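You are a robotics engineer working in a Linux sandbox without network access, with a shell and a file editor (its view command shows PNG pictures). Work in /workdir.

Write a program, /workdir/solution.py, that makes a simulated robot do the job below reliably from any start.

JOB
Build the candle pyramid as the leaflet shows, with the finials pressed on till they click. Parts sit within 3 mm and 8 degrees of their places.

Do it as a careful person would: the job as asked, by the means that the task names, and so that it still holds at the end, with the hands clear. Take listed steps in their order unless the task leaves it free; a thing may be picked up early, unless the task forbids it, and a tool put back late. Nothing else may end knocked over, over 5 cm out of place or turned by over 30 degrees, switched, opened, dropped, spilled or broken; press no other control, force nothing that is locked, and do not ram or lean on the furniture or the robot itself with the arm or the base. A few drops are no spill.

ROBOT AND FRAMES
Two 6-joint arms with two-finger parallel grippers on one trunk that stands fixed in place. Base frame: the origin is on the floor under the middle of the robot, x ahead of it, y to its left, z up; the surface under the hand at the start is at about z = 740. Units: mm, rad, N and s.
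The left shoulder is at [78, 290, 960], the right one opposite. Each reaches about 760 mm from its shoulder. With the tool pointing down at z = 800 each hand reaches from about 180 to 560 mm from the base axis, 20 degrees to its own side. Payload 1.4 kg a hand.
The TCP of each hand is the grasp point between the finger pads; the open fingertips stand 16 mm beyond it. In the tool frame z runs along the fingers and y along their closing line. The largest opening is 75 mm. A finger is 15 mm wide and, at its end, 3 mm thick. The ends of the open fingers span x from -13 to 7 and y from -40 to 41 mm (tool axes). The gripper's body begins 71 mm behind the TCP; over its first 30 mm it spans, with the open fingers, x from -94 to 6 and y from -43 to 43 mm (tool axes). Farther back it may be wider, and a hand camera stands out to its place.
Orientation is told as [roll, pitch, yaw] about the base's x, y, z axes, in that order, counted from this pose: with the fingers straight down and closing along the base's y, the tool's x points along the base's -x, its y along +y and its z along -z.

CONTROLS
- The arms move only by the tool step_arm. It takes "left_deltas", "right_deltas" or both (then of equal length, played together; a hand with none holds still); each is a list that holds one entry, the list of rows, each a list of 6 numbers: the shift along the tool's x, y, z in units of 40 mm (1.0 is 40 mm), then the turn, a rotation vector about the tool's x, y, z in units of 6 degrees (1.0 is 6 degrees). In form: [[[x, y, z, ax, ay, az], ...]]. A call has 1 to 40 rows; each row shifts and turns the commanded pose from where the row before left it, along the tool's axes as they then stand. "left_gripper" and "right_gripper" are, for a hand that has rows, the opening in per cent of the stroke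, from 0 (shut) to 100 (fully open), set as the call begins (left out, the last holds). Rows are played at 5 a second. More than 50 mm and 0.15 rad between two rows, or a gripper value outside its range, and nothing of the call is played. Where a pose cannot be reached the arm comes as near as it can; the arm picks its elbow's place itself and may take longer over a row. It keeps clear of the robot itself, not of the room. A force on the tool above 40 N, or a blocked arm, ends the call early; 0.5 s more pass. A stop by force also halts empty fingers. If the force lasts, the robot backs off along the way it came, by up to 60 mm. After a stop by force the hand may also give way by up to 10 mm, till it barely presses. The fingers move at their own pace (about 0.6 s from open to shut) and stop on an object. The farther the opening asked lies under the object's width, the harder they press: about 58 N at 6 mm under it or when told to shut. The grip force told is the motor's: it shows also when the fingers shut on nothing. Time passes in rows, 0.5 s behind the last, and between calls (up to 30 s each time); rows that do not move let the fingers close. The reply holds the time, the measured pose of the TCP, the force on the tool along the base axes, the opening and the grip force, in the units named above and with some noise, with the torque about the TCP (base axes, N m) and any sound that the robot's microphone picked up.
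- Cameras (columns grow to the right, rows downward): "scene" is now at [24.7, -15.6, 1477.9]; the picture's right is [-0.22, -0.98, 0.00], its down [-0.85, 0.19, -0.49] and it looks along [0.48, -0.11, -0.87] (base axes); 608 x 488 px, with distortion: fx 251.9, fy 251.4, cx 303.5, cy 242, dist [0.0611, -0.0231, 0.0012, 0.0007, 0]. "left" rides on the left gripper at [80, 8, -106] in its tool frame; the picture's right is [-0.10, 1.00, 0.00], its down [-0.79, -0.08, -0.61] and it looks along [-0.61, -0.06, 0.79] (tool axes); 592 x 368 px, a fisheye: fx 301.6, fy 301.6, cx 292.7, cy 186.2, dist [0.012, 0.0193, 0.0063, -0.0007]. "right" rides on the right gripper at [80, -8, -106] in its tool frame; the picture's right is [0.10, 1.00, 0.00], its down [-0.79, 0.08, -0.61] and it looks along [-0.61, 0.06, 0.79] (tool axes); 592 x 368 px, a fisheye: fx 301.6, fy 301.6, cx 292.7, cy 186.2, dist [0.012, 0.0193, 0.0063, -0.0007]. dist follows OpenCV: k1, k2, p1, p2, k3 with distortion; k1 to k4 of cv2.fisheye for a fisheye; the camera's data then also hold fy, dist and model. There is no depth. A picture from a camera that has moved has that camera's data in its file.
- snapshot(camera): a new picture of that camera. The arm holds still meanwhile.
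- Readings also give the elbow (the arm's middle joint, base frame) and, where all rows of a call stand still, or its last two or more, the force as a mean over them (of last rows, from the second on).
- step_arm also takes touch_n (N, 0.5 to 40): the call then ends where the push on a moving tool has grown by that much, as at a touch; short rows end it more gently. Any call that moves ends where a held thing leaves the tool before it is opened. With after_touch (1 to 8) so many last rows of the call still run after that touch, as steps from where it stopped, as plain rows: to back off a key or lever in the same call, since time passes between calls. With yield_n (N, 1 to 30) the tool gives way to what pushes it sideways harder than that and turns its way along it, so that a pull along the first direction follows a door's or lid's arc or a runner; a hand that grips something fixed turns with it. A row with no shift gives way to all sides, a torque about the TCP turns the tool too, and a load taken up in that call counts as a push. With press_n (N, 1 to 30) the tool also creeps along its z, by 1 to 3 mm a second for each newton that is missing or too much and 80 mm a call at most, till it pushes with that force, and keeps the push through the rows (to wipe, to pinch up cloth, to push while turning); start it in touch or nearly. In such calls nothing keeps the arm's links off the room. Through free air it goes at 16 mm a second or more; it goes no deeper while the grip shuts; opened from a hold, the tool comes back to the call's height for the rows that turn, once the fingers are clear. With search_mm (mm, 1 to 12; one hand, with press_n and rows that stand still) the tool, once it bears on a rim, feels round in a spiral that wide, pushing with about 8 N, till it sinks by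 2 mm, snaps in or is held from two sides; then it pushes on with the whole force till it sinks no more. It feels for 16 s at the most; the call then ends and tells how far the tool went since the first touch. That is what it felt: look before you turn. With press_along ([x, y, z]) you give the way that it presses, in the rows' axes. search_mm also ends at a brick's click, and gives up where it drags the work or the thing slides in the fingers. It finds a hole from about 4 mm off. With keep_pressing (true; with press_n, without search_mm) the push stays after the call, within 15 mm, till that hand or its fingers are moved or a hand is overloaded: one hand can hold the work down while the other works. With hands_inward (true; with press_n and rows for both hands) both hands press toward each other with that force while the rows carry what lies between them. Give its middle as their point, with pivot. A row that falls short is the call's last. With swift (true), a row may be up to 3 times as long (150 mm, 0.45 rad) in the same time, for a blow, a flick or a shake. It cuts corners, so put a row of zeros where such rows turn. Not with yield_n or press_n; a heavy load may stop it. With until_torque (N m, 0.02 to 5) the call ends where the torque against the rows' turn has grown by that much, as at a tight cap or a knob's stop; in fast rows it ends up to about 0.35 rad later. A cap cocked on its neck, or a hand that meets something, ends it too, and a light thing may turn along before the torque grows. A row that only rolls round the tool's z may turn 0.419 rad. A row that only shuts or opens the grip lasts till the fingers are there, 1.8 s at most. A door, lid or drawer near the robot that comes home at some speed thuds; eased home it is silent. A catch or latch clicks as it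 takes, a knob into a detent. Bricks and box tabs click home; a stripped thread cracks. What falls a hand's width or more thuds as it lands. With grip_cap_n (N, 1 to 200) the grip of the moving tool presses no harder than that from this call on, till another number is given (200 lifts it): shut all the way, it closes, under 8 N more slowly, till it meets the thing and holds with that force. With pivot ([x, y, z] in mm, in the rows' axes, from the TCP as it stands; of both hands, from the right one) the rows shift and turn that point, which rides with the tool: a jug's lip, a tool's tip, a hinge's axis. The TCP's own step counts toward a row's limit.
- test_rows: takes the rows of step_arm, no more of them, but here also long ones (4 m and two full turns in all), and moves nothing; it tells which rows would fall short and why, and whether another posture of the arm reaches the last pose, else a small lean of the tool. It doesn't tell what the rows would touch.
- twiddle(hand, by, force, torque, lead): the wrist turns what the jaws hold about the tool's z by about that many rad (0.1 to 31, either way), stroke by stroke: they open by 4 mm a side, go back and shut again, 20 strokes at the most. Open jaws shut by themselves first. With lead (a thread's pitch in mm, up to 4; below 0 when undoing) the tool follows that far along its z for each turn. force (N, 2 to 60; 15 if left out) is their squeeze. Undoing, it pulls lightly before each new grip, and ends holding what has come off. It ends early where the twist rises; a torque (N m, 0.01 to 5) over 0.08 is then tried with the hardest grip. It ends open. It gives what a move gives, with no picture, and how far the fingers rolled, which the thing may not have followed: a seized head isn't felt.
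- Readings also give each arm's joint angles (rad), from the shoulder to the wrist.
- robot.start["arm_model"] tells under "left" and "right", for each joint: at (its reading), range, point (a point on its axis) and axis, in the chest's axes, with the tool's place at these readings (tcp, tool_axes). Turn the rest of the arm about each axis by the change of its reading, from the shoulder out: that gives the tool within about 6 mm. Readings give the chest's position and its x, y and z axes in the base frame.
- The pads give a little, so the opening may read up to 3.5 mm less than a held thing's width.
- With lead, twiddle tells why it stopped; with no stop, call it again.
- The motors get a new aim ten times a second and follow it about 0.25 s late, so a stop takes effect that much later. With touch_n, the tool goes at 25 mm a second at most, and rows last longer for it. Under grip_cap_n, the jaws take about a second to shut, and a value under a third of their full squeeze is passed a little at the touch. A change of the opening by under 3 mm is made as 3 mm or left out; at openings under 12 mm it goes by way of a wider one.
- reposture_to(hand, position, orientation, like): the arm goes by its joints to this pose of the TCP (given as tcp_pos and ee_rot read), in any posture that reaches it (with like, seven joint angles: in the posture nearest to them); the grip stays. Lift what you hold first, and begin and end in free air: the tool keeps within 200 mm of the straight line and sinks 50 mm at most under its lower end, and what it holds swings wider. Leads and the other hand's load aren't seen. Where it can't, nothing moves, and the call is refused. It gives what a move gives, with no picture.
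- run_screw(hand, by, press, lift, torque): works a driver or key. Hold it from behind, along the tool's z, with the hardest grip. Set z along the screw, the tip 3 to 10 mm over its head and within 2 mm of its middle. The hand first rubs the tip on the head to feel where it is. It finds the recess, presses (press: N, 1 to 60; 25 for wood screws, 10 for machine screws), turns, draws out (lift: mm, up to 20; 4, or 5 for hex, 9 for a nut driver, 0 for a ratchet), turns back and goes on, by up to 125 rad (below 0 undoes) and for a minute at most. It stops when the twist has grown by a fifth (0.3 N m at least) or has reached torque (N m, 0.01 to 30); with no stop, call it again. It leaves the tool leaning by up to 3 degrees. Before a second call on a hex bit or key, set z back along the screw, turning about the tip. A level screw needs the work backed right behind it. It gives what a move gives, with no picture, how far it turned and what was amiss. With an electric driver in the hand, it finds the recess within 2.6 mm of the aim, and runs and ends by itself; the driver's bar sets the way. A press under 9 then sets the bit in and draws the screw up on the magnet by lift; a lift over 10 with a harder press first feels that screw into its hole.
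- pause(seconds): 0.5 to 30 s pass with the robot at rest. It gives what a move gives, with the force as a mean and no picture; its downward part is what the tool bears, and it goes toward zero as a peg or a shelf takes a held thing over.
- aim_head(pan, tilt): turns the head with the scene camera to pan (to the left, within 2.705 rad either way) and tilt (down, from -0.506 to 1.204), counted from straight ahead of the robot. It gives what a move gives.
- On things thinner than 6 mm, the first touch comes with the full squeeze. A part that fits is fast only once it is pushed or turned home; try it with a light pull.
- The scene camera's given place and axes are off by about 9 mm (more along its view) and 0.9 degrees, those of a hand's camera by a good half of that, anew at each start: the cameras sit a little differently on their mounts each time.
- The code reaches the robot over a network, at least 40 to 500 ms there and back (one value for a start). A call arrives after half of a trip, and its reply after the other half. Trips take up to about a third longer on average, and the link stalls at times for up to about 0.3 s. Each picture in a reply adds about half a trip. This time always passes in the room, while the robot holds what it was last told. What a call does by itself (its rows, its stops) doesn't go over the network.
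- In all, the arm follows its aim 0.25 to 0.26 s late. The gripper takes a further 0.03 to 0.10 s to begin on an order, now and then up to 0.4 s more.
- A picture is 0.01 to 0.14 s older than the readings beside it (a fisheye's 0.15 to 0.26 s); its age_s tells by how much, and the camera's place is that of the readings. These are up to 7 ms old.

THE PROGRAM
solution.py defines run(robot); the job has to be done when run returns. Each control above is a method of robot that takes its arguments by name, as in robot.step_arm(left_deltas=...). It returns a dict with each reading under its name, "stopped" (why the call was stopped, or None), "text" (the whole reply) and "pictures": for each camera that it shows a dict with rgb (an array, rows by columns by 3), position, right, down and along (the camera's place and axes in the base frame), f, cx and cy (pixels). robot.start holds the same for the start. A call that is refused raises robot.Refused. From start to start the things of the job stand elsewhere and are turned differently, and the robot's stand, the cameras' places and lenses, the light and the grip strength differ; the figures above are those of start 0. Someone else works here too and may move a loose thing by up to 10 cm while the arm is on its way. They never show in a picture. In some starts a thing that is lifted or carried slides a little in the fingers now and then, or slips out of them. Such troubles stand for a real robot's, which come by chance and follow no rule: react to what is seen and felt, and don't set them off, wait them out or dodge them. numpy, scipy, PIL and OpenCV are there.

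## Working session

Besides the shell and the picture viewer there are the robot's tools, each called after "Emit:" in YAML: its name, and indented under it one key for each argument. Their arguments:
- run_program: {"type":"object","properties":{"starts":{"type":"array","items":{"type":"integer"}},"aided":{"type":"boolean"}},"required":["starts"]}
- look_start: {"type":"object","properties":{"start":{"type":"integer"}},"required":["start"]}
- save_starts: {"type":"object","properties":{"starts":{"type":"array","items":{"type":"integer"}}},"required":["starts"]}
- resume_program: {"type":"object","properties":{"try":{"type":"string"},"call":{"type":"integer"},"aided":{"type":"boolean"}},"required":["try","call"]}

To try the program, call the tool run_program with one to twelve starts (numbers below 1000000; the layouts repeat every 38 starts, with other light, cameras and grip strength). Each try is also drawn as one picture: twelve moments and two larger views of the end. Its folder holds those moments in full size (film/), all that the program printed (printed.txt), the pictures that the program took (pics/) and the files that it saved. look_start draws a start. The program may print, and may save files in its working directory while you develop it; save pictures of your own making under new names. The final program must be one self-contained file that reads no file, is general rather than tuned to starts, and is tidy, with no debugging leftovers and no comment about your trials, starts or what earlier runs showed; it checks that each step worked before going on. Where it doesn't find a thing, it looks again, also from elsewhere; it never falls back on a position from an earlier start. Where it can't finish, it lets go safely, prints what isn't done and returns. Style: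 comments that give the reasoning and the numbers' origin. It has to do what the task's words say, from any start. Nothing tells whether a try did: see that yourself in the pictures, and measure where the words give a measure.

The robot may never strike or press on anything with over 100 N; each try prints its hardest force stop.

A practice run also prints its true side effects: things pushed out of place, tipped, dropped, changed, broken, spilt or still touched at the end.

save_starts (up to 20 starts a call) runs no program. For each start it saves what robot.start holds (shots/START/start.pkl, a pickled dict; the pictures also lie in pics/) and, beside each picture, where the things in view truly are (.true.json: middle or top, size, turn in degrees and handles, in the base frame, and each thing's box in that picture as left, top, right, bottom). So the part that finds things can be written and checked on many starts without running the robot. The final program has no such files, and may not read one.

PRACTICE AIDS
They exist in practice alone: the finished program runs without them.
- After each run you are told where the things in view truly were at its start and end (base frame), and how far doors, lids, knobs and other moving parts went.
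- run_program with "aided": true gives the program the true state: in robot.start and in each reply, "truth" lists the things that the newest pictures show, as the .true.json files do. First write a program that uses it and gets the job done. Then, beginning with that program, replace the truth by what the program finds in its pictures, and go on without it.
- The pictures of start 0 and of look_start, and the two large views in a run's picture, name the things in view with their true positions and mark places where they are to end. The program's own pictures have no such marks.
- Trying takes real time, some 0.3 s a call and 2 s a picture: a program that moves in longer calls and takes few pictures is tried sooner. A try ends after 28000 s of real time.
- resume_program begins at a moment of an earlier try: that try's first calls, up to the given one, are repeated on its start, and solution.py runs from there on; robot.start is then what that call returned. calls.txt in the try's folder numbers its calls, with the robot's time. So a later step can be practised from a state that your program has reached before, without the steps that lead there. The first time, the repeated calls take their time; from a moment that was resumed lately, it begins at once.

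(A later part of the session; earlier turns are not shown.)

Emit:
run_program:
  starts: [2075,2063,2060,2053,2064,2065,2066,2067,2068,2069,2070,2072]

```text
start 2075: the program ran to its end; ended at 2438 s after 1227 calls; force stops 0; side effects: none; picture: runs/058_start2075/film.png
truly, at the start (base frame, mm): pyramid base middle [595.0, 60.0, 755.0], turned -90.0 degrees; maple turntable middle [485.0, -185.0, 753.0], turned -90.0 degrees; cherry crown middle [655.0, -136.0, 752.0], turned -100.0 degrees; fan shaft middle [408.0, -84.0, 825.0], turned -90.0 degrees; vane wheel middle [627.0, 271.0, 763.0], turned -91.0 degrees; maple pillar middle [477.0, 358.0, 822.0], turned -103.0 degrees; turned tree middle [353.0, 107.0, 767.0], turned 113.0 degrees; red candle middle [425.0, 370.0, 780.0], turned -103.0 degrees; maple pillar middle [467.0, 311.0, 822.0], turned -103.0 degrees; turned tree middle [358.0, 21.0, 767.0], turned 40.0 degrees; red candle middle [414.0, 323.0, 780.0], turned -103.0 degrees; maple pillar middle [456.0, 264.0, 822.0], turned -103.0 degrees; turned tree middle [505.0, -109.0, 767.0], turned -123.0 degrees; red candle middle [404.0, 276.0, 780.0], turned -103.0 degrees; maple pillar middle [446.0, 217.0, 822.0], turned -103.0 degrees; turned tree middle [599.0, -245.0, 767.0], turned 167.0 degrees
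truly, at the end (base frame, mm): pyramid base middle [589.0, 52.0, 755.0], turned -49.0 degrees; maple turntable middle [589.0, 52.0, 776.0], turned -50.0 degrees; cherry crown middle [589.0, 51.0, 882.0], turned -49.0 degrees; fan shaft middle [589.0, 52.0, 851.0], turned -60.0 degrees; vane wheel middle [589.0, 52.0, 941.0], turned -154.0 degrees; maple pillar middle [585.0, -6.0, 818.0], turned -141.0 degrees; maple pillar middle [593.0, 109.0, 818.0], turned -122.0 degrees; turned tree middle [569.0, 75.0, 791.0], turned 9.0 degrees; red candle middle [529.0, -1.0, 796.0], turned -110.0 degrees; turned tree middle [566.0, 32.0, 791.0], turned -134.0 degrees; red candle middle [538.0, 112.0, 796.0], turned -111.0 degrees; maple pillar middle [531.0, 56.0, 818.0], turned -128.0 degrees; red candle middle [642.0, -9.0, 796.0], turned -104.0 degrees; walnut finial middle [585.0, -6.0, 895.0], turned -150.0 degrees; walnut finial middle [647.0, 47.0, 895.0], turned 150.0 degrees; walnut finial middle [593.0, 109.0, 895.0], turned 160.0 degrees
A turntable has been seen in its place.
A tree has been seen in its place.
A tree has been seen in its place.
A tree has been seen in its place.
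A tree has been seen in its place.
A pillar has been seen in its place.
A pillar has been seen in its place.
A pillar has been seen in its place.
A pillar has been seen in its place.
A candle has been seen in its place.
A candle has been seen in its place.
A candle has been seen in its place.
A candle has been seen in its place.
A crown has been seen in its place.
A finial has clicked on.
A finial has clicked on.
A finial has clicked on.
A finial has clicked on.
A fan shaft has been seen in its place.
A vane wheel has been seen in its place.
The pyramid is built.

start 2063: the program ran to its end; ended at 2742 s after 1230 calls; force stops 0; side effects: none; picture: runs/058_start2063/film.png
truly, at the start (base frame, mm): pyramid base middle [595.0, 10.0, 755.0], turned -90.0 degrees; maple turntable middle [495.0, -251.0, 753.0], turned -82.0 degrees; cherry crown middle [692.0, -204.0, 752.0], turned -88.0 degrees; fan shaft middle [408.0, -134.0, 825.0], turned -90.0 degrees; vane wheel middle [655.0, 226.0, 763.0], turned -97.0 degrees; maple pillar middle [443.0, 303.0, 822.0], turned -83.0 degrees; turned tree middle [366.0, -66.0, 767.0], turned 0.0 degrees; red candle middle [390.0, 297.0, 780.0], turned -83.0 degrees; maple pillar middle [449.0, 255.0, 822.0], turned -83.0 degrees; turned tree middle [723.0, 39.0, 767.0], turned 32.0 degrees; red candle middle [395.0, 249.0, 780.0], turned -83.0 degrees; maple pillar middle [454.0, 207.0, 822.0], turned -83.0 degrees; turned tree middle [359.0, -303.0, 767.0], turned 161.0 degrees; red candle middle [401.0, 201.0, 780.0], turned -83.0 degrees; maple pillar middle [460.0, 160.0, 822.0], turned -83.0 degrees; turned tree middle [609.0, -309.0, 767.0], turned 32.0 degrees
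truly, at the end (base frame, mm): pyramid base middle [570.0, -10.0, 755.0], turned -50.0 degrees; maple turntable middle [569.0, -10.0, 776.0], turned -49.0 degrees; cherry crown middle [569.0, -10.0, 883.0], turned -50.0 degrees; fan shaft middle [569.0, -10.0, 851.0], turned -70.0 degrees; vane wheel middle [569.0, -10.0, 941.0], turned -115.0 degrees; maple pillar middle [574.0, 48.0, 818.0], turned -101.0 degrees; red candle middle [518.0, 51.0, 796.0], turned -103.0 degrees; maple pillar middle [564.0, -68.0, 818.0], turned -105.0 degrees; turned tree middle [546.0, -30.0, 791.0], turned 36.0 degrees; red candle middle [509.0, -62.0, 796.0], turned -92.0 degrees; maple pillar middle [511.0, -5.0, 819.0], turned -106.0 degrees; turned tree middle [550.0, 13.0, 791.0], turned 140.0 degrees; red candle middle [621.0, -70.0, 796.0], turned -73.0 degrees; maple pillar middle [627.0, -15.0, 819.0], turned -96.0 degrees; walnut finial middle [564.0, -68.0, 895.0], turned -141.0 degrees; walnut finial middle [511.0, -5.0, 895.0], turned -137.0 degrees
A turntable has been seen in its place.
A tree has been seen in its place.
A tree has been seen in its place.
A tree has been seen in its place.
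A tree has been seen in its place.
A pillar has been seen in its place.
A pillar has been seen in its place.
A pillar has been seen in its place.
A pillar has been seen in its place.
A candle has been seen in its place.
A candle has been seen in its place.
A candle has been seen in its place.
A candle has been seen in its place.
A crown has been seen in its place.
A finial has clicked on.
A finial has clicked on.
A finial has clicked on.
A finial has clicked on.
A fan shaft has been seen in its place.
A vane wheel has been seen in its place.
The pyramid is built.

start 2060: the program ran to its end; ended at 2406 s after 1238 calls; force stops 0; side effects: none; picture: runs/058_start2060/film.png
truly, at the start (base frame, mm): pyramid base middle [545.0, 10.0, 755.0], turned -90.0 degrees; maple turntable middle [481.0, -190.0, 753.0], turned -85.0 degrees; cherry crown middle [634.0, -235.0, 752.0], turned -109.0 degrees; fan shaft middle [358.0, -134.0, 825.0], turned -90.0 degrees; vane wheel middle [622.0, 227.0, 763.0], turned -95.0 degrees; maple pillar middle [408.0, 320.0, 822.0], turned -93.0 degrees; turned tree middle [307.0, -22.0, 767.0], turned 74.0 degrees; red candle middle [354.0, 322.0, 780.0], turned -93.0 degrees; maple pillar middle [406.0, 272.0, 822.0], turned -93.0 degrees; turned tree middle [417.0, -101.0, 767.0], turned 111.0 degrees; red candle middle [352.0, 275.0, 780.0], turned -93.0 degrees; maple pillar middle [403.0, 224.0, 822.0], turned -93.0 degrees; turned tree middle [321.0, -89.0, 767.0], turned -30.0 degrees; red candle middle [349.0, 227.0, 780.0], turned -93.0 degrees; maple pillar middle [401.0, 176.0, 822.0], turned -93.0 degrees; turned tree middle [371.0, -307.0, 767.0], turned -177.0 degrees
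truly, at the end (base frame, mm): pyramid base middle [523.0, -67.0, 755.0], turned -62.0 degrees; maple turntable middle [523.0, -67.0, 776.0], turned -63.0 degrees; cherry crown middle [523.0, -67.0, 883.0], turned -62.0 degrees; fan shaft middle [523.0, -66.0, 851.0], turned -94.0 degrees; vane wheel middle [523.0, -66.0, 941.0], turned -127.0 degrees; maple pillar middle [467.0, -49.0, 819.0], turned -141.0 degrees; turned tree middle [536.0, -93.0, 791.0], turned 2.0 degrees; maple pillar middle [540.0, -11.0, 818.0], turned -119.0 degrees; turned tree middle [509.0, -40.0, 791.0], turned 149.0 degrees; red candle middle [452.0, -104.0, 796.0], turned -162.0 degrees; maple pillar middle [505.0, -122.0, 818.0], turned -125.0 degrees; turned tree middle [496.0, -81.0, 791.0], turned 41.0 degrees; red candle middle [486.0, 4.0, 796.0], turned -85.0 degrees; maple pillar middle [578.0, -84.0, 819.0], turned -124.0 degrees; red candle middle [560.0, -137.0, 796.0], turned -82.0 degrees; walnut finial middle [540.0, -11.0, 895.0], turned 161.0 degrees
A turntable has been seen in its place.
A tree has been seen in its place.
A tree has been seen in its place.
A tree has been seen in its place.
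A tree has been seen in its place.
A pillar has been seen in its place.
A pillar has been seen in its place.
A pillar has been seen in its place.
A pillar has been seen in its place.
A candle has been seen in its place.
A candle has been seen in its place.
A candle has been seen in its place.
A candle has been seen in its place.
A crown has been seen in its place.
A finial has clicked on.
Trouble: the finial lies otherwise than it seemed.
A finial has clicked on.
A finial has clicked on.
A finial has clicked on.
A fan shaft has been seen in its place.
A vane wheel has been seen in its place.
The pyramid is built.

start 2053: the program ran to its end; ended at 2154 s after 1074 calls; force stops 0; side effects: none; picture: runs/058_start2053/film.png
truly, at the start (base frame, mm): pyramid base middle [552.0, -26.0, 755.0], turned -90.0 degrees; maple turntable middle [474.0, -269.0, 753.0], turned 90.0 degrees; cherry crown middle [618.0, -219.0, 752.0], turned 85.0 degrees; fan shaft middle [377.0, -217.0, 825.0], turned -85.0 degrees; vane wheel middle [602.0, 182.0, 763.0], turned -94.0 degrees; maple pillar middle [394.0, 243.0, 822.0], turned -91.0 degrees; turned tree middle [683.0, -15.0, 767.0], turned 53.0 degrees; red candle middle [340.0, 245.0, 780.0], turned -91.0 degrees; maple pillar middle [393.0, 195.0, 822.0], turned -91.0 degrees; turned tree middle [350.0, -307.0, 767.0], turned -83.0 degrees; red candle middle [339.0, 197.0, 780.0], turned -91.0 degrees; maple pillar middle [392.0, 147.0, 822.0], turned -91.0 degrees; turned tree middle [318.0, -177.0, 767.0], turned 82.0 degrees; red candle middle [338.0, 149.0, 780.0], turned -91.0 degrees; maple pillar middle [391.0, 99.0, 822.0], turned -91.0 degrees; turned tree middle [584.0, -345.0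, 767.0], turned -38.0 degrees
truly, at the end (base frame, mm): pyramid base middle [550.0, -30.0, 755.0], turned -51.0 degrees; maple turntable middle [550.0, -29.0, 776.0], turned 121.0 degrees; cherry crown middle [550.0, -29.0, 883.0], turned 129.0 degrees; fan shaft middle [550.0, -29.0, 851.0], turned -70.0 degrees; vane wheel middle [549.0, -28.0, 941.0], turned -111.0 degrees; maple pillar middle [492.0, -23.0, 819.0], turned -116.0 degrees; turned tree middle [525.0, -45.0, 791.0], turned 34.0 degrees; maple pillar middle [556.0, 28.0, 818.0], turned -101.0 degrees; turned tree middle [566.0, -55.0, 791.0], turned -70.0 degrees; red candle middle [488.0, -80.0, 796.0], turned -122.0 degrees; maple pillar middle [544.0, -87.0, 818.0], turned -118.0 degrees; turned tree middle [535.0, -4.0, 791.0], turned 72.0 degrees; red candle middle [501.0, 32.0, 796.0], turned -66.0 degrees; maple pillar middle [608.0, -36.0, 819.0], turned -115.0 degrees; turned tree middle [576.0, -14.0, 791.0], turned -7.0 degrees; red candle middle [600.0, -92.0, 796.0], turned -81.0 degrees
A turntable has been seen in its place.
A tree has been seen in its place.
A tree has been seen in its place.
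A tree has been seen in its place.
A tree has been seen in its place.
A pillar has been seen in its place.
A pillar has been seen in its place.
A pillar has been seen in its place.
A pillar has been seen in its place.
A candle has been seen in its place.
A candle has been seen in its place.
A candle has been seen in its place.
A candle has been seen in its place.
A crown has been seen in its place.
A finial has clicked on.
A finial has clicked on.
A finial has clicked on.
A finial has clicked on.
Trouble: the base is not where it was expected.
A fan shaft has been seen in its place.
A vane wheel has been seen in its place.
The pyramid is built.

start 2064: the program ran to its end; ended at 1825 s after 760 calls; force stops 0; side effects: none; picture: runs/058_start2064/film.png
truly, at the start (base frame, mm): pyramid base middle [621.0, 14.0, 755.0], turned -92.0 degrees; maple turntable middle [441.0, -250.0, 753.0], turned -77.0 degrees; cherry crown middle [644.0, -181.0, 752.0], turned -94.0 degrees; fan shaft middle [386.0, -153.0, 825.0], turned -94.0 degrees; vane wheel middle [648.0, 227.0, 763.0], turned -87.0 degrees; maple pillar middle [470.0, 282.0, 822.0], turned -88.0 degrees; turned tree middle [398.0, 339.0, 767.0], turned -51.0 degrees; red candle middle [416.0, 280.0, 780.0], turned -88.0 degrees; maple pillar middle [472.0, 234.0, 822.0], turned -88.0 degrees; turned tree middle [461.0, -9.0, 767.0], turned 143.0 degrees; red candle middle [418.0, 232.0, 780.0], turned -88.0 degrees; maple pillar middle [474.0, 186.0, 822.0], turned -88.0 degrees; turned tree middle [354.0, -132.0, 767.0], turned 82.0 degrees; red candle middle [420.0, 184.0, 780.0], turned -88.0 degrees; maple pillar middle [476.0, 138.0, 822.0], turned -88.0 degrees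; turned tree middle [464.0, -154.0, 767.0], turned 148.0 degrees
truly, at the end (base frame, mm): pyramid base middle [591.0, 7.0, 755.0], turned -58.0 degrees; maple turntable middle [565.0, 24.0, 776.0], turned -35.0 degrees; cherry crown middle [644.0, -181.0, 752.0], turned -94.0 degrees; fan shaft middle [386.0, -153.0, 825.0], turned -94.0 degrees; vane wheel middle [648.0, 227.0, 763.0], turned -87.0 degrees; maple pillar middle [470.0, 282.0, 822.0], turned -88.0 degrees; turned tree middle [641.0, -37.0, 769.0], turned 103.0 degrees; red candle middle [416.0, 280.0, 780.0], turned -88.0 degrees; maple pillar middle [472.0, 234.0, 822.0], turned -88.0 degrees; turned tree middle [639.0, 36.0, 769.0], turned -85.0 degrees; red candle middle [418.0, 232.0, 780.0], turned -88.0 degrees; maple pillar middle [474.0, 186.0, 822.0], turned -88.0 degrees; turned tree middle [471.0, -33.0, 749.0], turned 26.0 degrees; red candle middle [420.0, 184.0, 780.0], turned -88.0 degrees; maple pillar middle [476.0, 138.0, 822.0], turned -88.0 degrees; turned tree middle [673.0, 3.0, 769.0], turned 165.0 degrees
A turntable has been seen in its place.
A tree has been seen in its place.
A tree has been seen in its place.
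Trouble: the left arm stopped: stopped in row 5 (left hand): the held thing left the tool; the commanded pose is now the measured one.
Trouble: the tree has left the fingers.
Trouble: the tree is not where it was expected.
Trouble: the tree is not where it was seen.
Trouble: the tree is not where it was expected.
Trouble: the tree is not where it was seen.
Trouble: the tree is not where it was expected.
Trouble: the pyramid is not as it was.
Trouble: the tree has been pushed aside.
Trouble: the pyramid is not as it was.
Giving up: too many tries have failed.
Not done: 4 x tree.
Not done: 4 x pillar.
Not done: 4 x candle.
Not done: 1 x crown.
Not done: 4 x finial.
Not done: 1 x fan shaft.
Not done: 1 x vane wheel.

start 2065: the program ran to its end; ended at 2285 s after 1154 calls; force stops 0; side effects: none; picture: runs/058_start2065/film.png
truly, at the start (base frame, mm): pyramid base middle [598.0, 112.0, 755.0], turned -76.0 degrees; maple turntable middle [434.0, -141.0, 753.0], turned -98.0 degrees; cherry crown middle [580.0, -94.0, 752.0], turned -90.0 degrees; fan shaft middle [358.0, -34.0, 825.0], turned -90.0 degrees; vane wheel middle [584.0, 336.0, 763.0], turned 86.0 degrees; maple pillar middle [400.0, 417.0, 822.0], turned -92.0 degrees; turned tree middle [416.0, 17.0, 767.0], turned -10.0 degrees; red candle middle [346.0, 419.0, 780.0], turned -92.0 degrees; maple pillar middle [398.0, 369.0, 822.0], turned -92.0 degrees; turned tree middle [302.0, -25.0, 767.0], turned 106.0 degrees; red candle middle [344.0, 371.0, 780.0], turned -92.0 degrees; maple pillar middle [397.0, 321.0, 822.0], turned -92.0 degrees; turned tree middle [298.0, 81.0, 749.0], turned 52.0 degrees; red candle middle [343.0, 323.0, 780.0], turned -92.0 degrees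; maple pillar middle [396.0, 273.0, 822.0], turned -92.0 degrees; turned tree middle [587.0, -194.0, 767.0], turned 126.0 degrees
truly, at the end (base frame, mm): pyramid base middle [562.0, 101.0, 755.0], turned -59.0 degrees; maple turntable middle [561.0, 102.0, 776.0], turned -56.0 degrees; cherry crown middle [561.0, 102.0, 883.0], turned -59.0 degrees; fan shaft middle [561.0, 102.0, 851.0], turned -56.0 degrees; vane wheel middle [561.0, 102.0, 941.0], turned 61.0 degrees; maple pillar middle [575.0, 158.0, 818.0], turned -134.0 degrees; red candle middle [520.0, 169.0, 796.0], turned -150.0 degrees; red candle middle [494.0, 59.0, 796.0], turned -138.0 degrees; maple pillar middle [505.0, 115.0, 819.0], turned -121.0 degrees; turned tree middle [536.0, 85.0, 791.0], turned 92.0 degrees; red candle middle [603.0, 33.0, 796.0], turned -110.0 degrees; maple pillar middle [547.0, 45.0, 818.0], turned -115.0 degrees; turned tree middle [545.0, 127.0, 791.0], turned 158.0 degrees; walnut finial middle [575.0, 158.0, 895.0], turned -158.0 degrees; walnut finial middle [504.0, 115.0, 895.0], turned 97.0 degrees; walnut finial middle [547.0, 45.0, 895.0], turned 163.0 degrees
A turntable has been seen in its place.
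A tree has been seen in its place.
A tree has been seen in its place.
A tree has been seen in its place.
A tree has been seen in its place.
A pillar has been seen in its place.
A pillar has been seen in its place.
A pillar has been seen in its place.
A pillar has been seen in its place.
A candle has been seen in its place.
A candle has been seen in its place.
A candle has been seen in its place.
A candle has been seen in its place.
A crown has been seen in its place.
A finial has clicked on.
A finial has clicked on.
A finial has clicked on.
A finial has clicked on.
A fan shaft has been seen in its place.
A vane wheel has been seen in its place.
The pyramid is built.

start 2066: the program ran to its end; ended at 2616 s after 1141 calls; force stops 0; side effects: none; picture: runs/058_start2066/film.png
truly, at the start (base frame, mm): pyramid base middle [486.0, 48.0, 755.0], turned -91.0 degrees; maple turntable middle [350.0, -187.0, 753.0], turned 106.0 degrees; cherry crown middle [515.0, -168.0, 752.0], turned 86.0 degrees; fan shaft middle [299.0, -69.0, 825.0], turned -93.0 degrees; vane wheel middle [487.0, 264.0, 763.0], turned -95.0 degrees; maple pillar middle [348.0, 328.0, 822.0], turned -90.0 degrees; turned tree middle [371.0, 390.0, 767.0], turned 77.0 degrees; red candle middle [294.0, 329.0, 780.0], turned -90.0 degrees; maple pillar middle [348.0, 280.0, 822.0], turned -90.0 degrees; turned tree middle [205.0, 217.0, 767.0], turned 124.0 degrees; red candle middle [294.0, 281.0, 780.0], turned -90.0 degrees; maple pillar middle [347.0, 232.0, 822.0], turned -90.0 degrees; turned tree middle [344.0, 69.0, 767.0], turned -164.0 degrees; red candle middle [293.0, 233.0, 780.0], turned -90.0 degrees; maple pillar middle [347.0, 184.0, 822.0],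 turned -90.0 degrees; turned tree middle [202.0, 14.0, 767.0], turned -29.0 degrees
truly, at the end (base frame, mm): pyramid base middle [470.0, 49.0, 755.0], turned -82.0 degrees; maple turntable middle [471.0, 49.0, 776.0], turned 97.0 degrees; cherry crown middle [470.0, 49.0, 883.0], turned 98.0 degrees; fan shaft middle [471.0, 48.0, 851.0], turned -62.0 degrees; vane wheel middle [471.0, 48.0, 941.0], turned -116.0 degrees; maple pillar middle [424.0, 84.0, 818.0], turned -135.0 degrees; red candle middle [460.0, 128.0, 796.0], turned 166.0 degrees; red candle middle [392.0, 38.0, 796.0], turned -144.0 degrees; maple pillar middle [436.0, 2.0, 818.0], turned -119.0 degrees; red candle middle [482.0, -30.0, 796.0], turned -103.0 degrees; turned tree middle [441.0, 45.0, 791.0], turned 132.0 degrees; walnut finial middle [424.0, 84.0, 895.0], turned -125.0 degrees; walnut finial middle [436.0, 2.0, 895.0], turned 150.0 degrees; walnut finial middle [505.0, 95.0, 895.0], turned 178.0 degrees; cherry jam plug middle [305.0, -550.0, 762.0], turned -90.0 degrees; felt dauber middle [260.0, 428.0, 767.0], turned -90.0 degrees
A turntable has been seen in its place.
A tree has been seen in its place.
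A tree has been seen in its place.
Trouble: the tree is not where it was seen.
A tree has been seen in its place.
A tree has been seen in its place.
A pillar has been seen in its place.
A pillar has been seen in its place.
A pillar has been seen in its place.
A pillar has been seen in its place.
A candle has been seen in its place.
A candle has been seen in its place.
A candle has been seen in its place.
A candle has been seen in its place.
A crown has been seen in its place.
A finial has clicked on.
A finial has clicked on.
Trouble: the left arm stopped: a row fell short.
A finial has clicked on.
A finial has clicked on.
A fan shaft has been seen in its place.
A vane wheel has been seen in its place.
The pyramid is built.

start 2067: the program ran to its end; ended at 2496 s after 1260 calls; force stops 0; side effects: none; picture: runs/058_start2067/film.png
truly, at the start (base frame, mm): pyramid base middle [553.0, 57.0, 755.0], turned -86.0 degrees; maple turntable middle [409.0, -180.0, 753.0], turned -156.0 degrees; cherry crown middle [586.0, -135.0, 752.0], turned -89.0 degrees; fan shaft middle [328.0, -83.0, 825.0], turned -90.0 degrees; vane wheel middle [560.0, 265.0, 763.0], turned -86.0 degrees; maple pillar middle [362.0, 327.0, 822.0], turned -90.0 degrees; turned tree middle [259.0, 28.0, 767.0], turned 131.0 degrees; red candle middle [308.0, 327.0, 780.0], turned -90.0 degrees; maple pillar middle [362.0, 279.0, 822.0], turned -90.0 degrees; turned tree middle [267.0, 102.0, 767.0], turned 103.0 degrees; red candle middle [308.0, 279.0, 780.0], turned -90.0 degrees; maple pillar middle [362.0, 231.0, 822.0], turned -90.0 degrees; turned tree middle [418.0, 284.0, 767.0], turned 178.0 degrees; red candle middle [308.0, 231.0, 780.0], turned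 -90.0 degrees; maple pillar middle [362.0, 183.0, 822.0], turned -90.0 degrees; turned tree middle [429.0, 63.0, 749.0], turned 118.0 degrees
truly, at the end (base frame, mm): pyramid base middle [550.0, 51.0, 755.0], turned -62.0 degrees; maple turntable middle [550.0, 51.0, 776.0], turned -150.0 degrees; cherry crown middle [549.0, 51.0, 882.0], turned -63.0 degrees; fan shaft middle [550.0, 51.0, 851.0], turned -60.0 degrees; vane wheel middle [550.0, 52.0, 941.0], turned -112.0 degrees; maple pillar middle [532.0, -5.0, 818.0], turned -131.0 degrees; red candle middle [478.0, 13.0, 796.0], turned -104.0 degrees; maple pillar middle [567.0, 106.0, 818.0], turned -92.0 degrees; turned tree middle [535.0, 77.0, 791.0], turned -145.0 degrees; red candle middle [513.0, 121.0, 796.0], turned -53.0 degrees; maple pillar middle [494.0, 68.0, 818.0], turned -101.0 degrees; turned tree middle [523.0, 36.0, 791.0], turned -176.0 degrees; red candle middle [587.0, -20.0, 796.0], turned -93.0 degrees; walnut finial middle [567.0, 106.0, 895.0], turned -177.0 degrees; walnut finial middle [494.0, 68.0, 895.0], turned 123.0 degrees; walnut finial middle [532.0, -5.0, 895.0], turned 152.0 degrees
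Trouble: the turntable is not where it was seen.
A turntable has been seen in its place.
A tree has been seen in its place.
A tree has been seen in its place.
A tree has been seen in its place.
A tree has been seen in its place.
A pillar has been seen in its place.
A pillar has been seen in its place.
A pillar has been seen in its place.
A pillar has been seen in its place.
A candle has been seen in its place.
A candle has been seen in its place.
A candle has been seen in its place.
A candle has been seen in its place.
A crown has been seen in its place.
A finial has clicked on.
A finial has clicked on.
Trouble: the finial is not where it was seen.
A finial has clicked on.
A finial has clicked on.
A fan shaft has been seen in its place.
A vane wheel has been seen in its place.
The pyramid is built.

start 2068: the program ran to its end; ended at 2733 s after 1152 calls; force stops 0; side effects: none; picture: runs/058_start2068/film.png
truly, at the start (base frame, mm): pyramid base middle [531.0, -95.0, 755.0], turned -98.0 degrees; maple turntable middle [385.0, -335.0, 753.0], turned -90.0 degrees; cherry crown middle [542.0, -322.0, 752.0], turned 128.0 degrees; fan shaft middle [317.0, -244.0, 825.0], turned -88.0 degrees; vane wheel middle [526.0, 135.0, 763.0], turned -89.0 degrees; maple pillar middle [365.0, 177.0, 822.0], turned -100.0 degrees; turned tree middle [288.0, -2.0, 755.0], turned -111.0 degrees; red candle middle [312.0, 187.0, 780.0], turned -100.0 degrees; maple pillar middle [356.0, 130.0, 822.0], turned -100.0 degrees; turned tree middle [272.0, -339.0, 749.0], turned -156.0 degrees; red candle middle [303.0, 140.0, 780.0], turned -100.0 degrees; maple pillar middle [347.0, 83.0, 822.0], turned -100.0 degrees; turned tree middle [263.0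, -169.0, 767.0], turned 91.0 degrees; red candle middle [294.0, 92.0, 780.0], turned -100.0 degrees; maple pillar middle [339.0, 35.0, 822.0], turned -100.0 degrees; turned tree middle [382.0, -242.0, 767.0], turned 139.0 degrees
truly, at the end (base frame, mm): pyramid base middle [516.0, -90.0, 755.0], turned -128.0 degrees; maple turntable middle [516.0, -90.0, 776.0], turned -39.0 degrees; cherry crown middle [516.0, -91.0, 883.0], turned 142.0 degrees; fan shaft middle [516.0, -91.0, 851.0], turned -108.0 degrees; vane wheel middle [515.0, -91.0, 941.0], turned -119.0 degrees; maple pillar middle [458.0, -97.0, 819.0], turned -127.0 degrees; turned tree middle [497.0, -114.0, 791.0], turned -129.0 degrees; red candle middle [467.0, -153.0, 796.0], turned -158.0 degrees; maple pillar middle [509.0, -33.0, 818.0], turned -162.0 degrees; turned tree middle [493.0, -71.0, 791.0], turned -103.0 degrees; red candle middle [454.0, -41.0, 796.0], turned 172.0 degrees; maple pillar middle [523.0, -148.0, 818.0], turned -139.0 degrees; turned tree middle [539.0, -109.0, 791.0], turned 133.0 degrees; red candle middle [579.0, -140.0, 796.0], turned -86.0 degrees; maple pillar middle [574.0, -83.0, 819.0], turned -126.0 degrees; turned tree middle [535.0, -67.0, 791.0], turned 80.0 degrees
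A turntable has been seen in its place.
A tree has been seen in its place.
A tree has been seen in its place.
A tree has been seen in its place.
Trouble: the tree lies otherwise than it seemed.
A tree has been seen in its place.
A pillar has been seen in its place.
A pillar has been seen in its place.
A pillar has been seen in its place.
A pillar has been seen in its place.
A candle has been seen in its place.
A candle has been seen in its place.
A candle has been seen in its place.
A candle has been seen in its place.
A crown has been seen in its place.
A finial has clicked on.
A finial has clicked on.
A finial has clicked on.
A finial has clicked on.
A fan shaft has been seen in its place.
A vane wheel has been seen in its place.
The pyramid is built.

start 2069: the program ran to its end; ended at 2011 s after 1043 calls; force stops 0; side effects: none; picture: runs/058_start2069/film.png
truly, at the start (base frame, mm): pyramid base middle [449.0, -31.0, 755.0], turned -92.0 degrees; maple turntable middle [312.0, -292.0, 753.0], turned 178.0 degrees; cherry crown middle [489.0, -253.0, 752.0], turned -91.0 degrees; fan shaft middle [258.0, -184.0, 825.0], turned -90.0 degrees; vane wheel middle [444.0, 175.0, 763.0], turned -93.0 degrees; maple pillar middle [311.0, 220.0, 822.0], turned -90.0 degrees; turned tree middle [293.0, 20.0, 767.0], turned 127.0 degrees; red candle middle [257.0, 220.0, 780.0], turned -90.0 degrees; maple pillar middle [311.0, 172.0, 822.0], turned -90.0 degrees; turned tree middle [307.0, 292.0, 767.0], turned 124.0 degrees; red candle middle [257.0, 172.0, 780.0], turned -90.0 degrees; maple pillar middle [311.0, 124.0, 822.0], turned -90.0 degrees; turned tree middle [205.0, 18.0, 767.0], turned 69.0 degrees; red candle middle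 [257.0, 124.0, 780.0], turned -90.0 degrees; maple pillar middle [310.0, 76.0, 822.0], turned -90.0 degrees; turned tree middle [297.0, -109.0, 767.0], turned 79.0 degrees
truly, at the end (base frame, mm): pyramid base middle [448.0, -32.0, 755.0], turned -91.0 degrees; maple turntable middle [447.0, -32.0, 776.0], turned 179.0 degrees; cherry crown middle [447.0, -32.0, 882.0], turned -91.0 degrees; fan shaft middle [448.0, -32.0, 851.0], turned -52.0 degrees; vane wheel middle [448.0, -33.0, 941.0], turned -116.0 degrees; maple pillar middle [405.0, -72.0, 818.0], turned -106.0 degrees; turned tree middle [417.0, -31.0, 791.0], turned 95.0 degrees; red candle middle [446.0, -112.0, 796.0], turned -142.0 degrees; maple pillar middle [407.0, 10.0, 818.0], turned -100.0 degrees; red candle middle [367.0, -30.0, 796.0], turned -142.0 degrees; maple pillar middle [488.0, -74.0, 818.0], turned -125.0 degrees; turned tree middle [447.0, -62.0, 791.0], turned 31.0 degrees; red candle middle [450.0, 48.0, 796.0], turned -52.0 degrees; red candle middle [528.0, -34.0, 796.0], turned -42.0 degrees; walnut finial middle [407.0, 10.0, 895.0], turned -125.0 degrees; walnut finial middle [489.0, 8.0, 895.0], turned -163.0 degrees
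A turntable has been seen in its place.
A tree has been seen in its place.
A tree has been seen in its place.
A tree has been seen in its place.
A tree has been seen in its place.
A pillar has been seen in its place.
A pillar has been seen in its place.
A pillar has been seen in its place.
A pillar has been seen in its place.
A candle has been seen in its place.
A candle has been seen in its place.
A candle has been seen in its place.
A candle has been seen in its place.
A crown has been seen in its place.
A finial has clicked on.
A finial has clicked on.
A finial has clicked on.
A finial has clicked on.
A fan shaft has been seen in its place.
A vane wheel has been seen in its place.
The pyramid is built.

start 2070: the program ran to its end; ended at 2277 s after 993 calls; force stops 0; side effects: none; picture: runs/058_start2070/film.png
truly, at the start (base frame, mm): pyramid base middle [436.0, -54.0, 755.0], turned -90.0 degrees; maple turntable middle [351.0, -222.0, 753.0], turned 86.0 degrees; cherry crown middle [485.0, -240.0, 752.0], turned -90.0 degrees; fan shaft middle [258.0, -184.0, 825.0], turned -90.0 degrees; vane wheel middle [500.0, 186.0, 763.0], turned -90.0 degrees; maple pillar middle [328.0, 230.0, 822.0], turned -93.0 degrees; turned tree middle [573.0, 58.0, 767.0], turned -89.0 degrees; red candle middle [274.0, 234.0, 780.0], turned -93.0 degrees; maple pillar middle [325.0, 183.0, 822.0], turned -93.0 degrees; turned tree middle [220.0, -216.0, 767.0], turned -99.0 degrees; red candle middle [271.0, 186.0, 780.0], turned -93.0 degrees; maple pillar middle [323.0, 135.0, 822.0], turned -93.0 degrees; turned tree middle [270.0, -221.0, 767.0], turned 77.0 degrees; red candle middle [269.0, 138.0, 780.0], turned -93.0 degrees; maple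 pillar middle [320.0, 87.0, 822.0], turned -93.0 degrees; turned tree middle [378.0, -329.0, 767.0], turned -3.0 degrees
truly, at the end (base frame, mm): pyramid base middle [428.0, -55.0, 755.0], turned -69.0 degrees; maple turntable middle [428.0, -55.0, 776.0], turned 113.0 degrees; cherry crown middle [429.0, -55.0, 883.0], turned -69.0 degrees; fan shaft middle [428.0, -55.0, 851.0], turned -112.0 degrees; vane wheel middle [428.0, -55.0, 941.0], turned -119.0 degrees; maple pillar middle [452.0, -2.0, 818.0], turned -118.0 degrees; red candle middle [353.0, -83.0, 796.0], turned -102.0 degrees; maple pillar middle [375.0, -31.0, 818.0], turned -116.0 degrees; turned tree middle [400.0, -67.0, 791.0], turned -175.0 degrees; red candle middle [457.0, -129.0, 796.0], turned -92.0 degrees; maple pillar middle [405.0, -108.0, 818.0], turned -123.0 degrees; turned tree middle [416.0, -28.0, 791.0], turned 53.0 degrees; red candle middle [400.0, 20.0, 796.0], turned -113.0 degrees; maple pillar middle [481.0, -79.0, 819.0], turned -127.0 degrees; walnut finial middle [405.0, -108.0, 895.0], turned -176.0 degrees; walnut finial middle [375.0, -31.0, 895.0], turned 151.0 degrees
A turntable has been seen in its place.
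A tree has been seen in its place.
A tree has been seen in its place.
A tree has been seen in its place.
A tree has been seen in its place.
A pillar has been seen in its place.
A pillar has been seen in its place.
A pillar has been seen in its place.
A pillar has been seen in its place.
A candle has been seen in its place.
A candle has been seen in its place.
A candle has been seen in its place.
A candle has been seen in its place.
A crown has been seen in its place.
A finial has clicked on.
A finial has clicked on.
A finial has clicked on.
A finial has clicked on.
A fan shaft has been seen in its place.
A vane wheel has been seen in its place.
The pyramid is built.

start 2072: the program ran to its end; ended at 2957 s after 1392 calls; force stops 0; side effects: none; picture: runs/058_start2072/film.png
truly, at the start (base frame, mm): pyramid base middle [484.0, -53.0, 755.0], turned 8.0 degrees; maple turntable middle [344.0, -276.0, 753.0], turned -87.0 degrees; cherry crown middle [512.0, -279.0, 752.0], turned -116.0 degrees; fan shaft middle [258.0, -184.0, 825.0], turned -90.0 degrees; vane wheel middle [481.0, 173.0, 763.0], turned -98.0 degrees; maple pillar middle [318.0, 215.0, 822.0], turned -90.0 degrees; turned tree middle [204.0, 47.0, 767.0], turned -109.0 degrees; red candle middle [264.0, 215.0, 780.0], turned -90.0 degrees; maple pillar middle [319.0, 167.0, 822.0], turned -90.0 degrees; turned tree middle [305.0, -52.0, 767.0], turned -24.0 degrees; red candle middle [265.0, 167.0, 780.0], turned -90.0 degrees; maple pillar middle [319.0, 119.0, 822.0], turned -90.0 degrees; turned tree middle [220.0, -57.0, 767.0], turned -142.0 degrees; red candle middle [265.0, 119.0, 780.0], turned -90.0 degrees; maple pillar middle [320.0, 71.0, 822.0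], turned -90.0 degrees; turned tree middle [260.0, -255.0, 767.0], turned -177.0 degrees
truly, at the end (base frame, mm): pyramid base middle [494.0, -50.0, 755.0], turned 27.0 degrees; maple turntable middle [495.0, -50.0, 776.0], turned 26.0 degrees; cherry crown middle [494.0, -50.0, 883.0], turned -63.0 degrees; fan shaft middle [494.0, -49.0, 851.0], turned -43.0 degrees; vane wheel middle [493.0, -49.0, 941.0], turned -118.0 degrees; maple pillar middle [439.0, -32.0, 819.0], turned -120.0 degrees; turned tree middle [468.0, -63.0, 791.0], turned 57.0 degrees; red candle middle [422.0, -86.0, 796.0], turned -142.0 degrees; maple pillar middle [476.0, -105.0, 818.0], turned -120.0 degrees; turned tree middle [508.0, -77.0, 791.0], turned -104.0 degrees; red candle middle [531.0, -121.0, 796.0], turned -93.0 degrees; maple pillar middle [512.0, 5.0, 818.0], turned -110.0 degrees; turned tree middle [481.0, -23.0, 791.0], turned -47.0 degrees; maple pillar middle [549.0, -68.0, 819.0], turned -160.0 degrees; red candle middle [458.0, 21.0, 796.0], turned -33.0 degrees; walnut finial middle [512.0, 5.0, 895.0], turned 179.0 degrees
Trouble: the crown is not where it was seen.
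A turntable has been seen in its place.
A tree has been seen in its place.
A tree has been seen in its place.
A tree has been seen in its place.
A tree has been seen in its place.
Trouble: the pillar does not go in.
A pillar has been seen in its place.
A pillar has been seen in its place.
A pillar has been seen in its place.
A pillar has been seen in its place.
A candle has been seen in its place.
A candle has been seen in its place.
A candle has been seen in its place.
A candle has been seen in its place.
A crown has been seen in its place.
A finial has clicked on.
A finial has clicked on.
Trouble: the right arm does not get to where it is sent.
A finial has clicked on.
A finial has clicked on.
A fan shaft has been seen in its place.
A vane wheel has been seen in its place.
The pyramid is built.
```

View /workdir/runs/058_start2064/film.png

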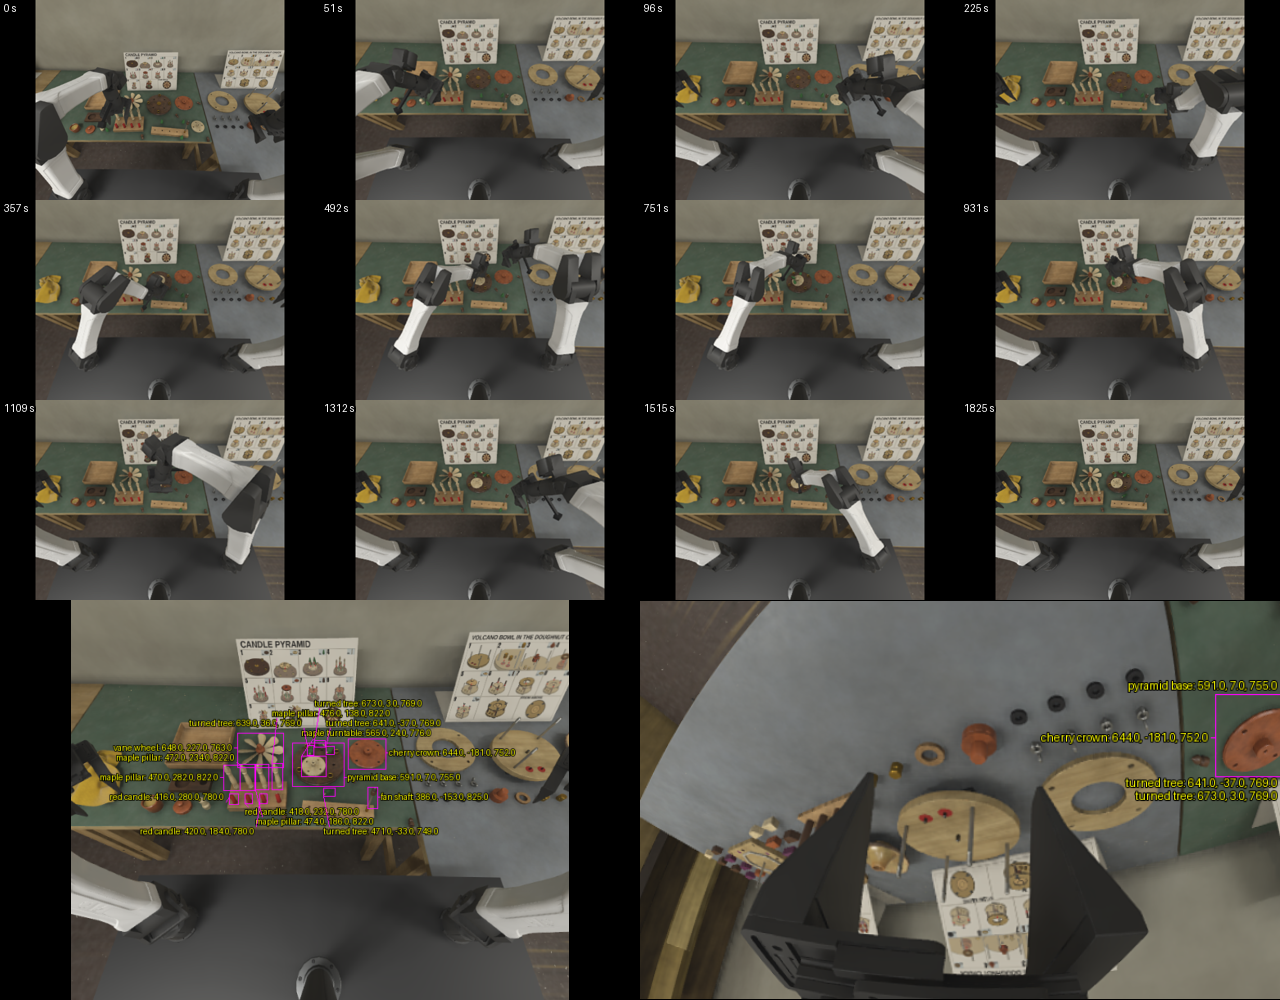

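```bash
cd /workdir && cat pv.py && ls runs/058_start2064 && grep -n -i "left the tool\|stopped\|heard\|thud" runs/058_start2064/calls.txt | head -20; sed -n 1,5p runs/058_start2064/calls.txt | cut -c1-200; ls runs/058_start2064/pics | grep png | tr '\n' ' ' | sed 's/_left.png/l/g; s/_right.png/r/g; s/_scene.png/s/g'
```

```text
"""pv.py RUN name,name,... [cols] [crop x0,y0,x1,y1]"""
import sys,cv2,numpy as np,glob
run=sys.argv[1]; names=sys.argv[2].split(','); c=int(sys.argv[3]) if len(sys.argv)>3 else 3
ims=[]
for n in names:
    cam={'l':'left','r':'right','s':'scene'}[n[-1]]
    im=cv2.imread('/workdir/runs/%s/pics/%03d_%s.png'%(run,int(n[:-1]),cam))
    if len(sys.argv)>4:
        x0,y0,x1,y1=map(int,sys.argv[4].split(',')); im=im[y0:y1,x0:x1]
    im=cv2.resize(im,(592,368),interpolation=cv2.INTER_CUBIC) if im.shape[:2]!=(368,592) else im
    im=(255*(im/255.)**0.8).astype(np.uint8)
    cv2.putText(im,n,(5,22),0,0.7,(0,255,255),2); ims.append(im)
ims+=[0*ims[0]]*(-len(ims)%c); S=np.vstack([np.hstack(ims[k:k+c]) for k in range(0,len(ims),c)])
f=min(1.3,1600/S.shape[1]); cv2.imwrite('/workdir/tmp/a.png',cv2.resize(S,None,fx=f,fy=f,interpolation=cv2.INTER_AREA))
calls.txt
film
film.png
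pics
printed.txt
solution.py
1 0.9 s reposture_to
2 4.7 s step_arm
3 5.6 s reposture_to
4 8.9 s step_arm
5 10.3 s aim_head
000l 000r 000s 007s 010l 012l 015l 017l 020l 022l 025l 028l 031l 036r 038r 041r 043r 046r 048r 051r 053r 056r 059s 063l 065l 075l 084r 089r 099r 118r 119l 129r 130l 132r 133l 139r 140l 152l 156l 163l 183l 184r 188l 189r 191l 192r 196l 197r 206l 209l 217l 233l 234r 238l 239r 245l 246r 252l 253r 255l 256r 260l 261r 268l 271l 275l 286l 287r 300s 302l 304l 306l 308l 310l 312l 314l 316l 319l 322r 324r 326r 328r 333l 337l 343l 357l 358r 365l 366r 369l 370r 373l 374r 379l 380r 389r 393s 395l 397l 399l 401l 403l 405l 407l 409l 411l 415r 418r 420r 422r 435r 438r 449r 460r 461l 467r 468l 470r 471l 475r 476l 483l 486s 488l 490l 492l 494l 497l 499l 501l 503l 505l 508r 510r 513r 515r 518r 523l 527l 533l 543l 544r 551l 552r 554l 555r 558l 559r 563l 564r 571s 573l 575l 577l 579l 581l 583l 585l 587l 589l 592r 594r 596r 599r 603r 607r 613r 627r 628l 636r 637l 641r 642l 645r 646l 651s 653l 655l 657l 659l 662l 664l 666l 668l 670l 681r 682l 688r 689l 701r 702l 710r 711l 721r 722l 730r 731l 733r 734l 738r 739l 747l 750l 755l 763l 764r 778l 786s 788l 790l 792l 794l 796l 799l 801l 803l 805l 808r 810r 812r 814r 
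```

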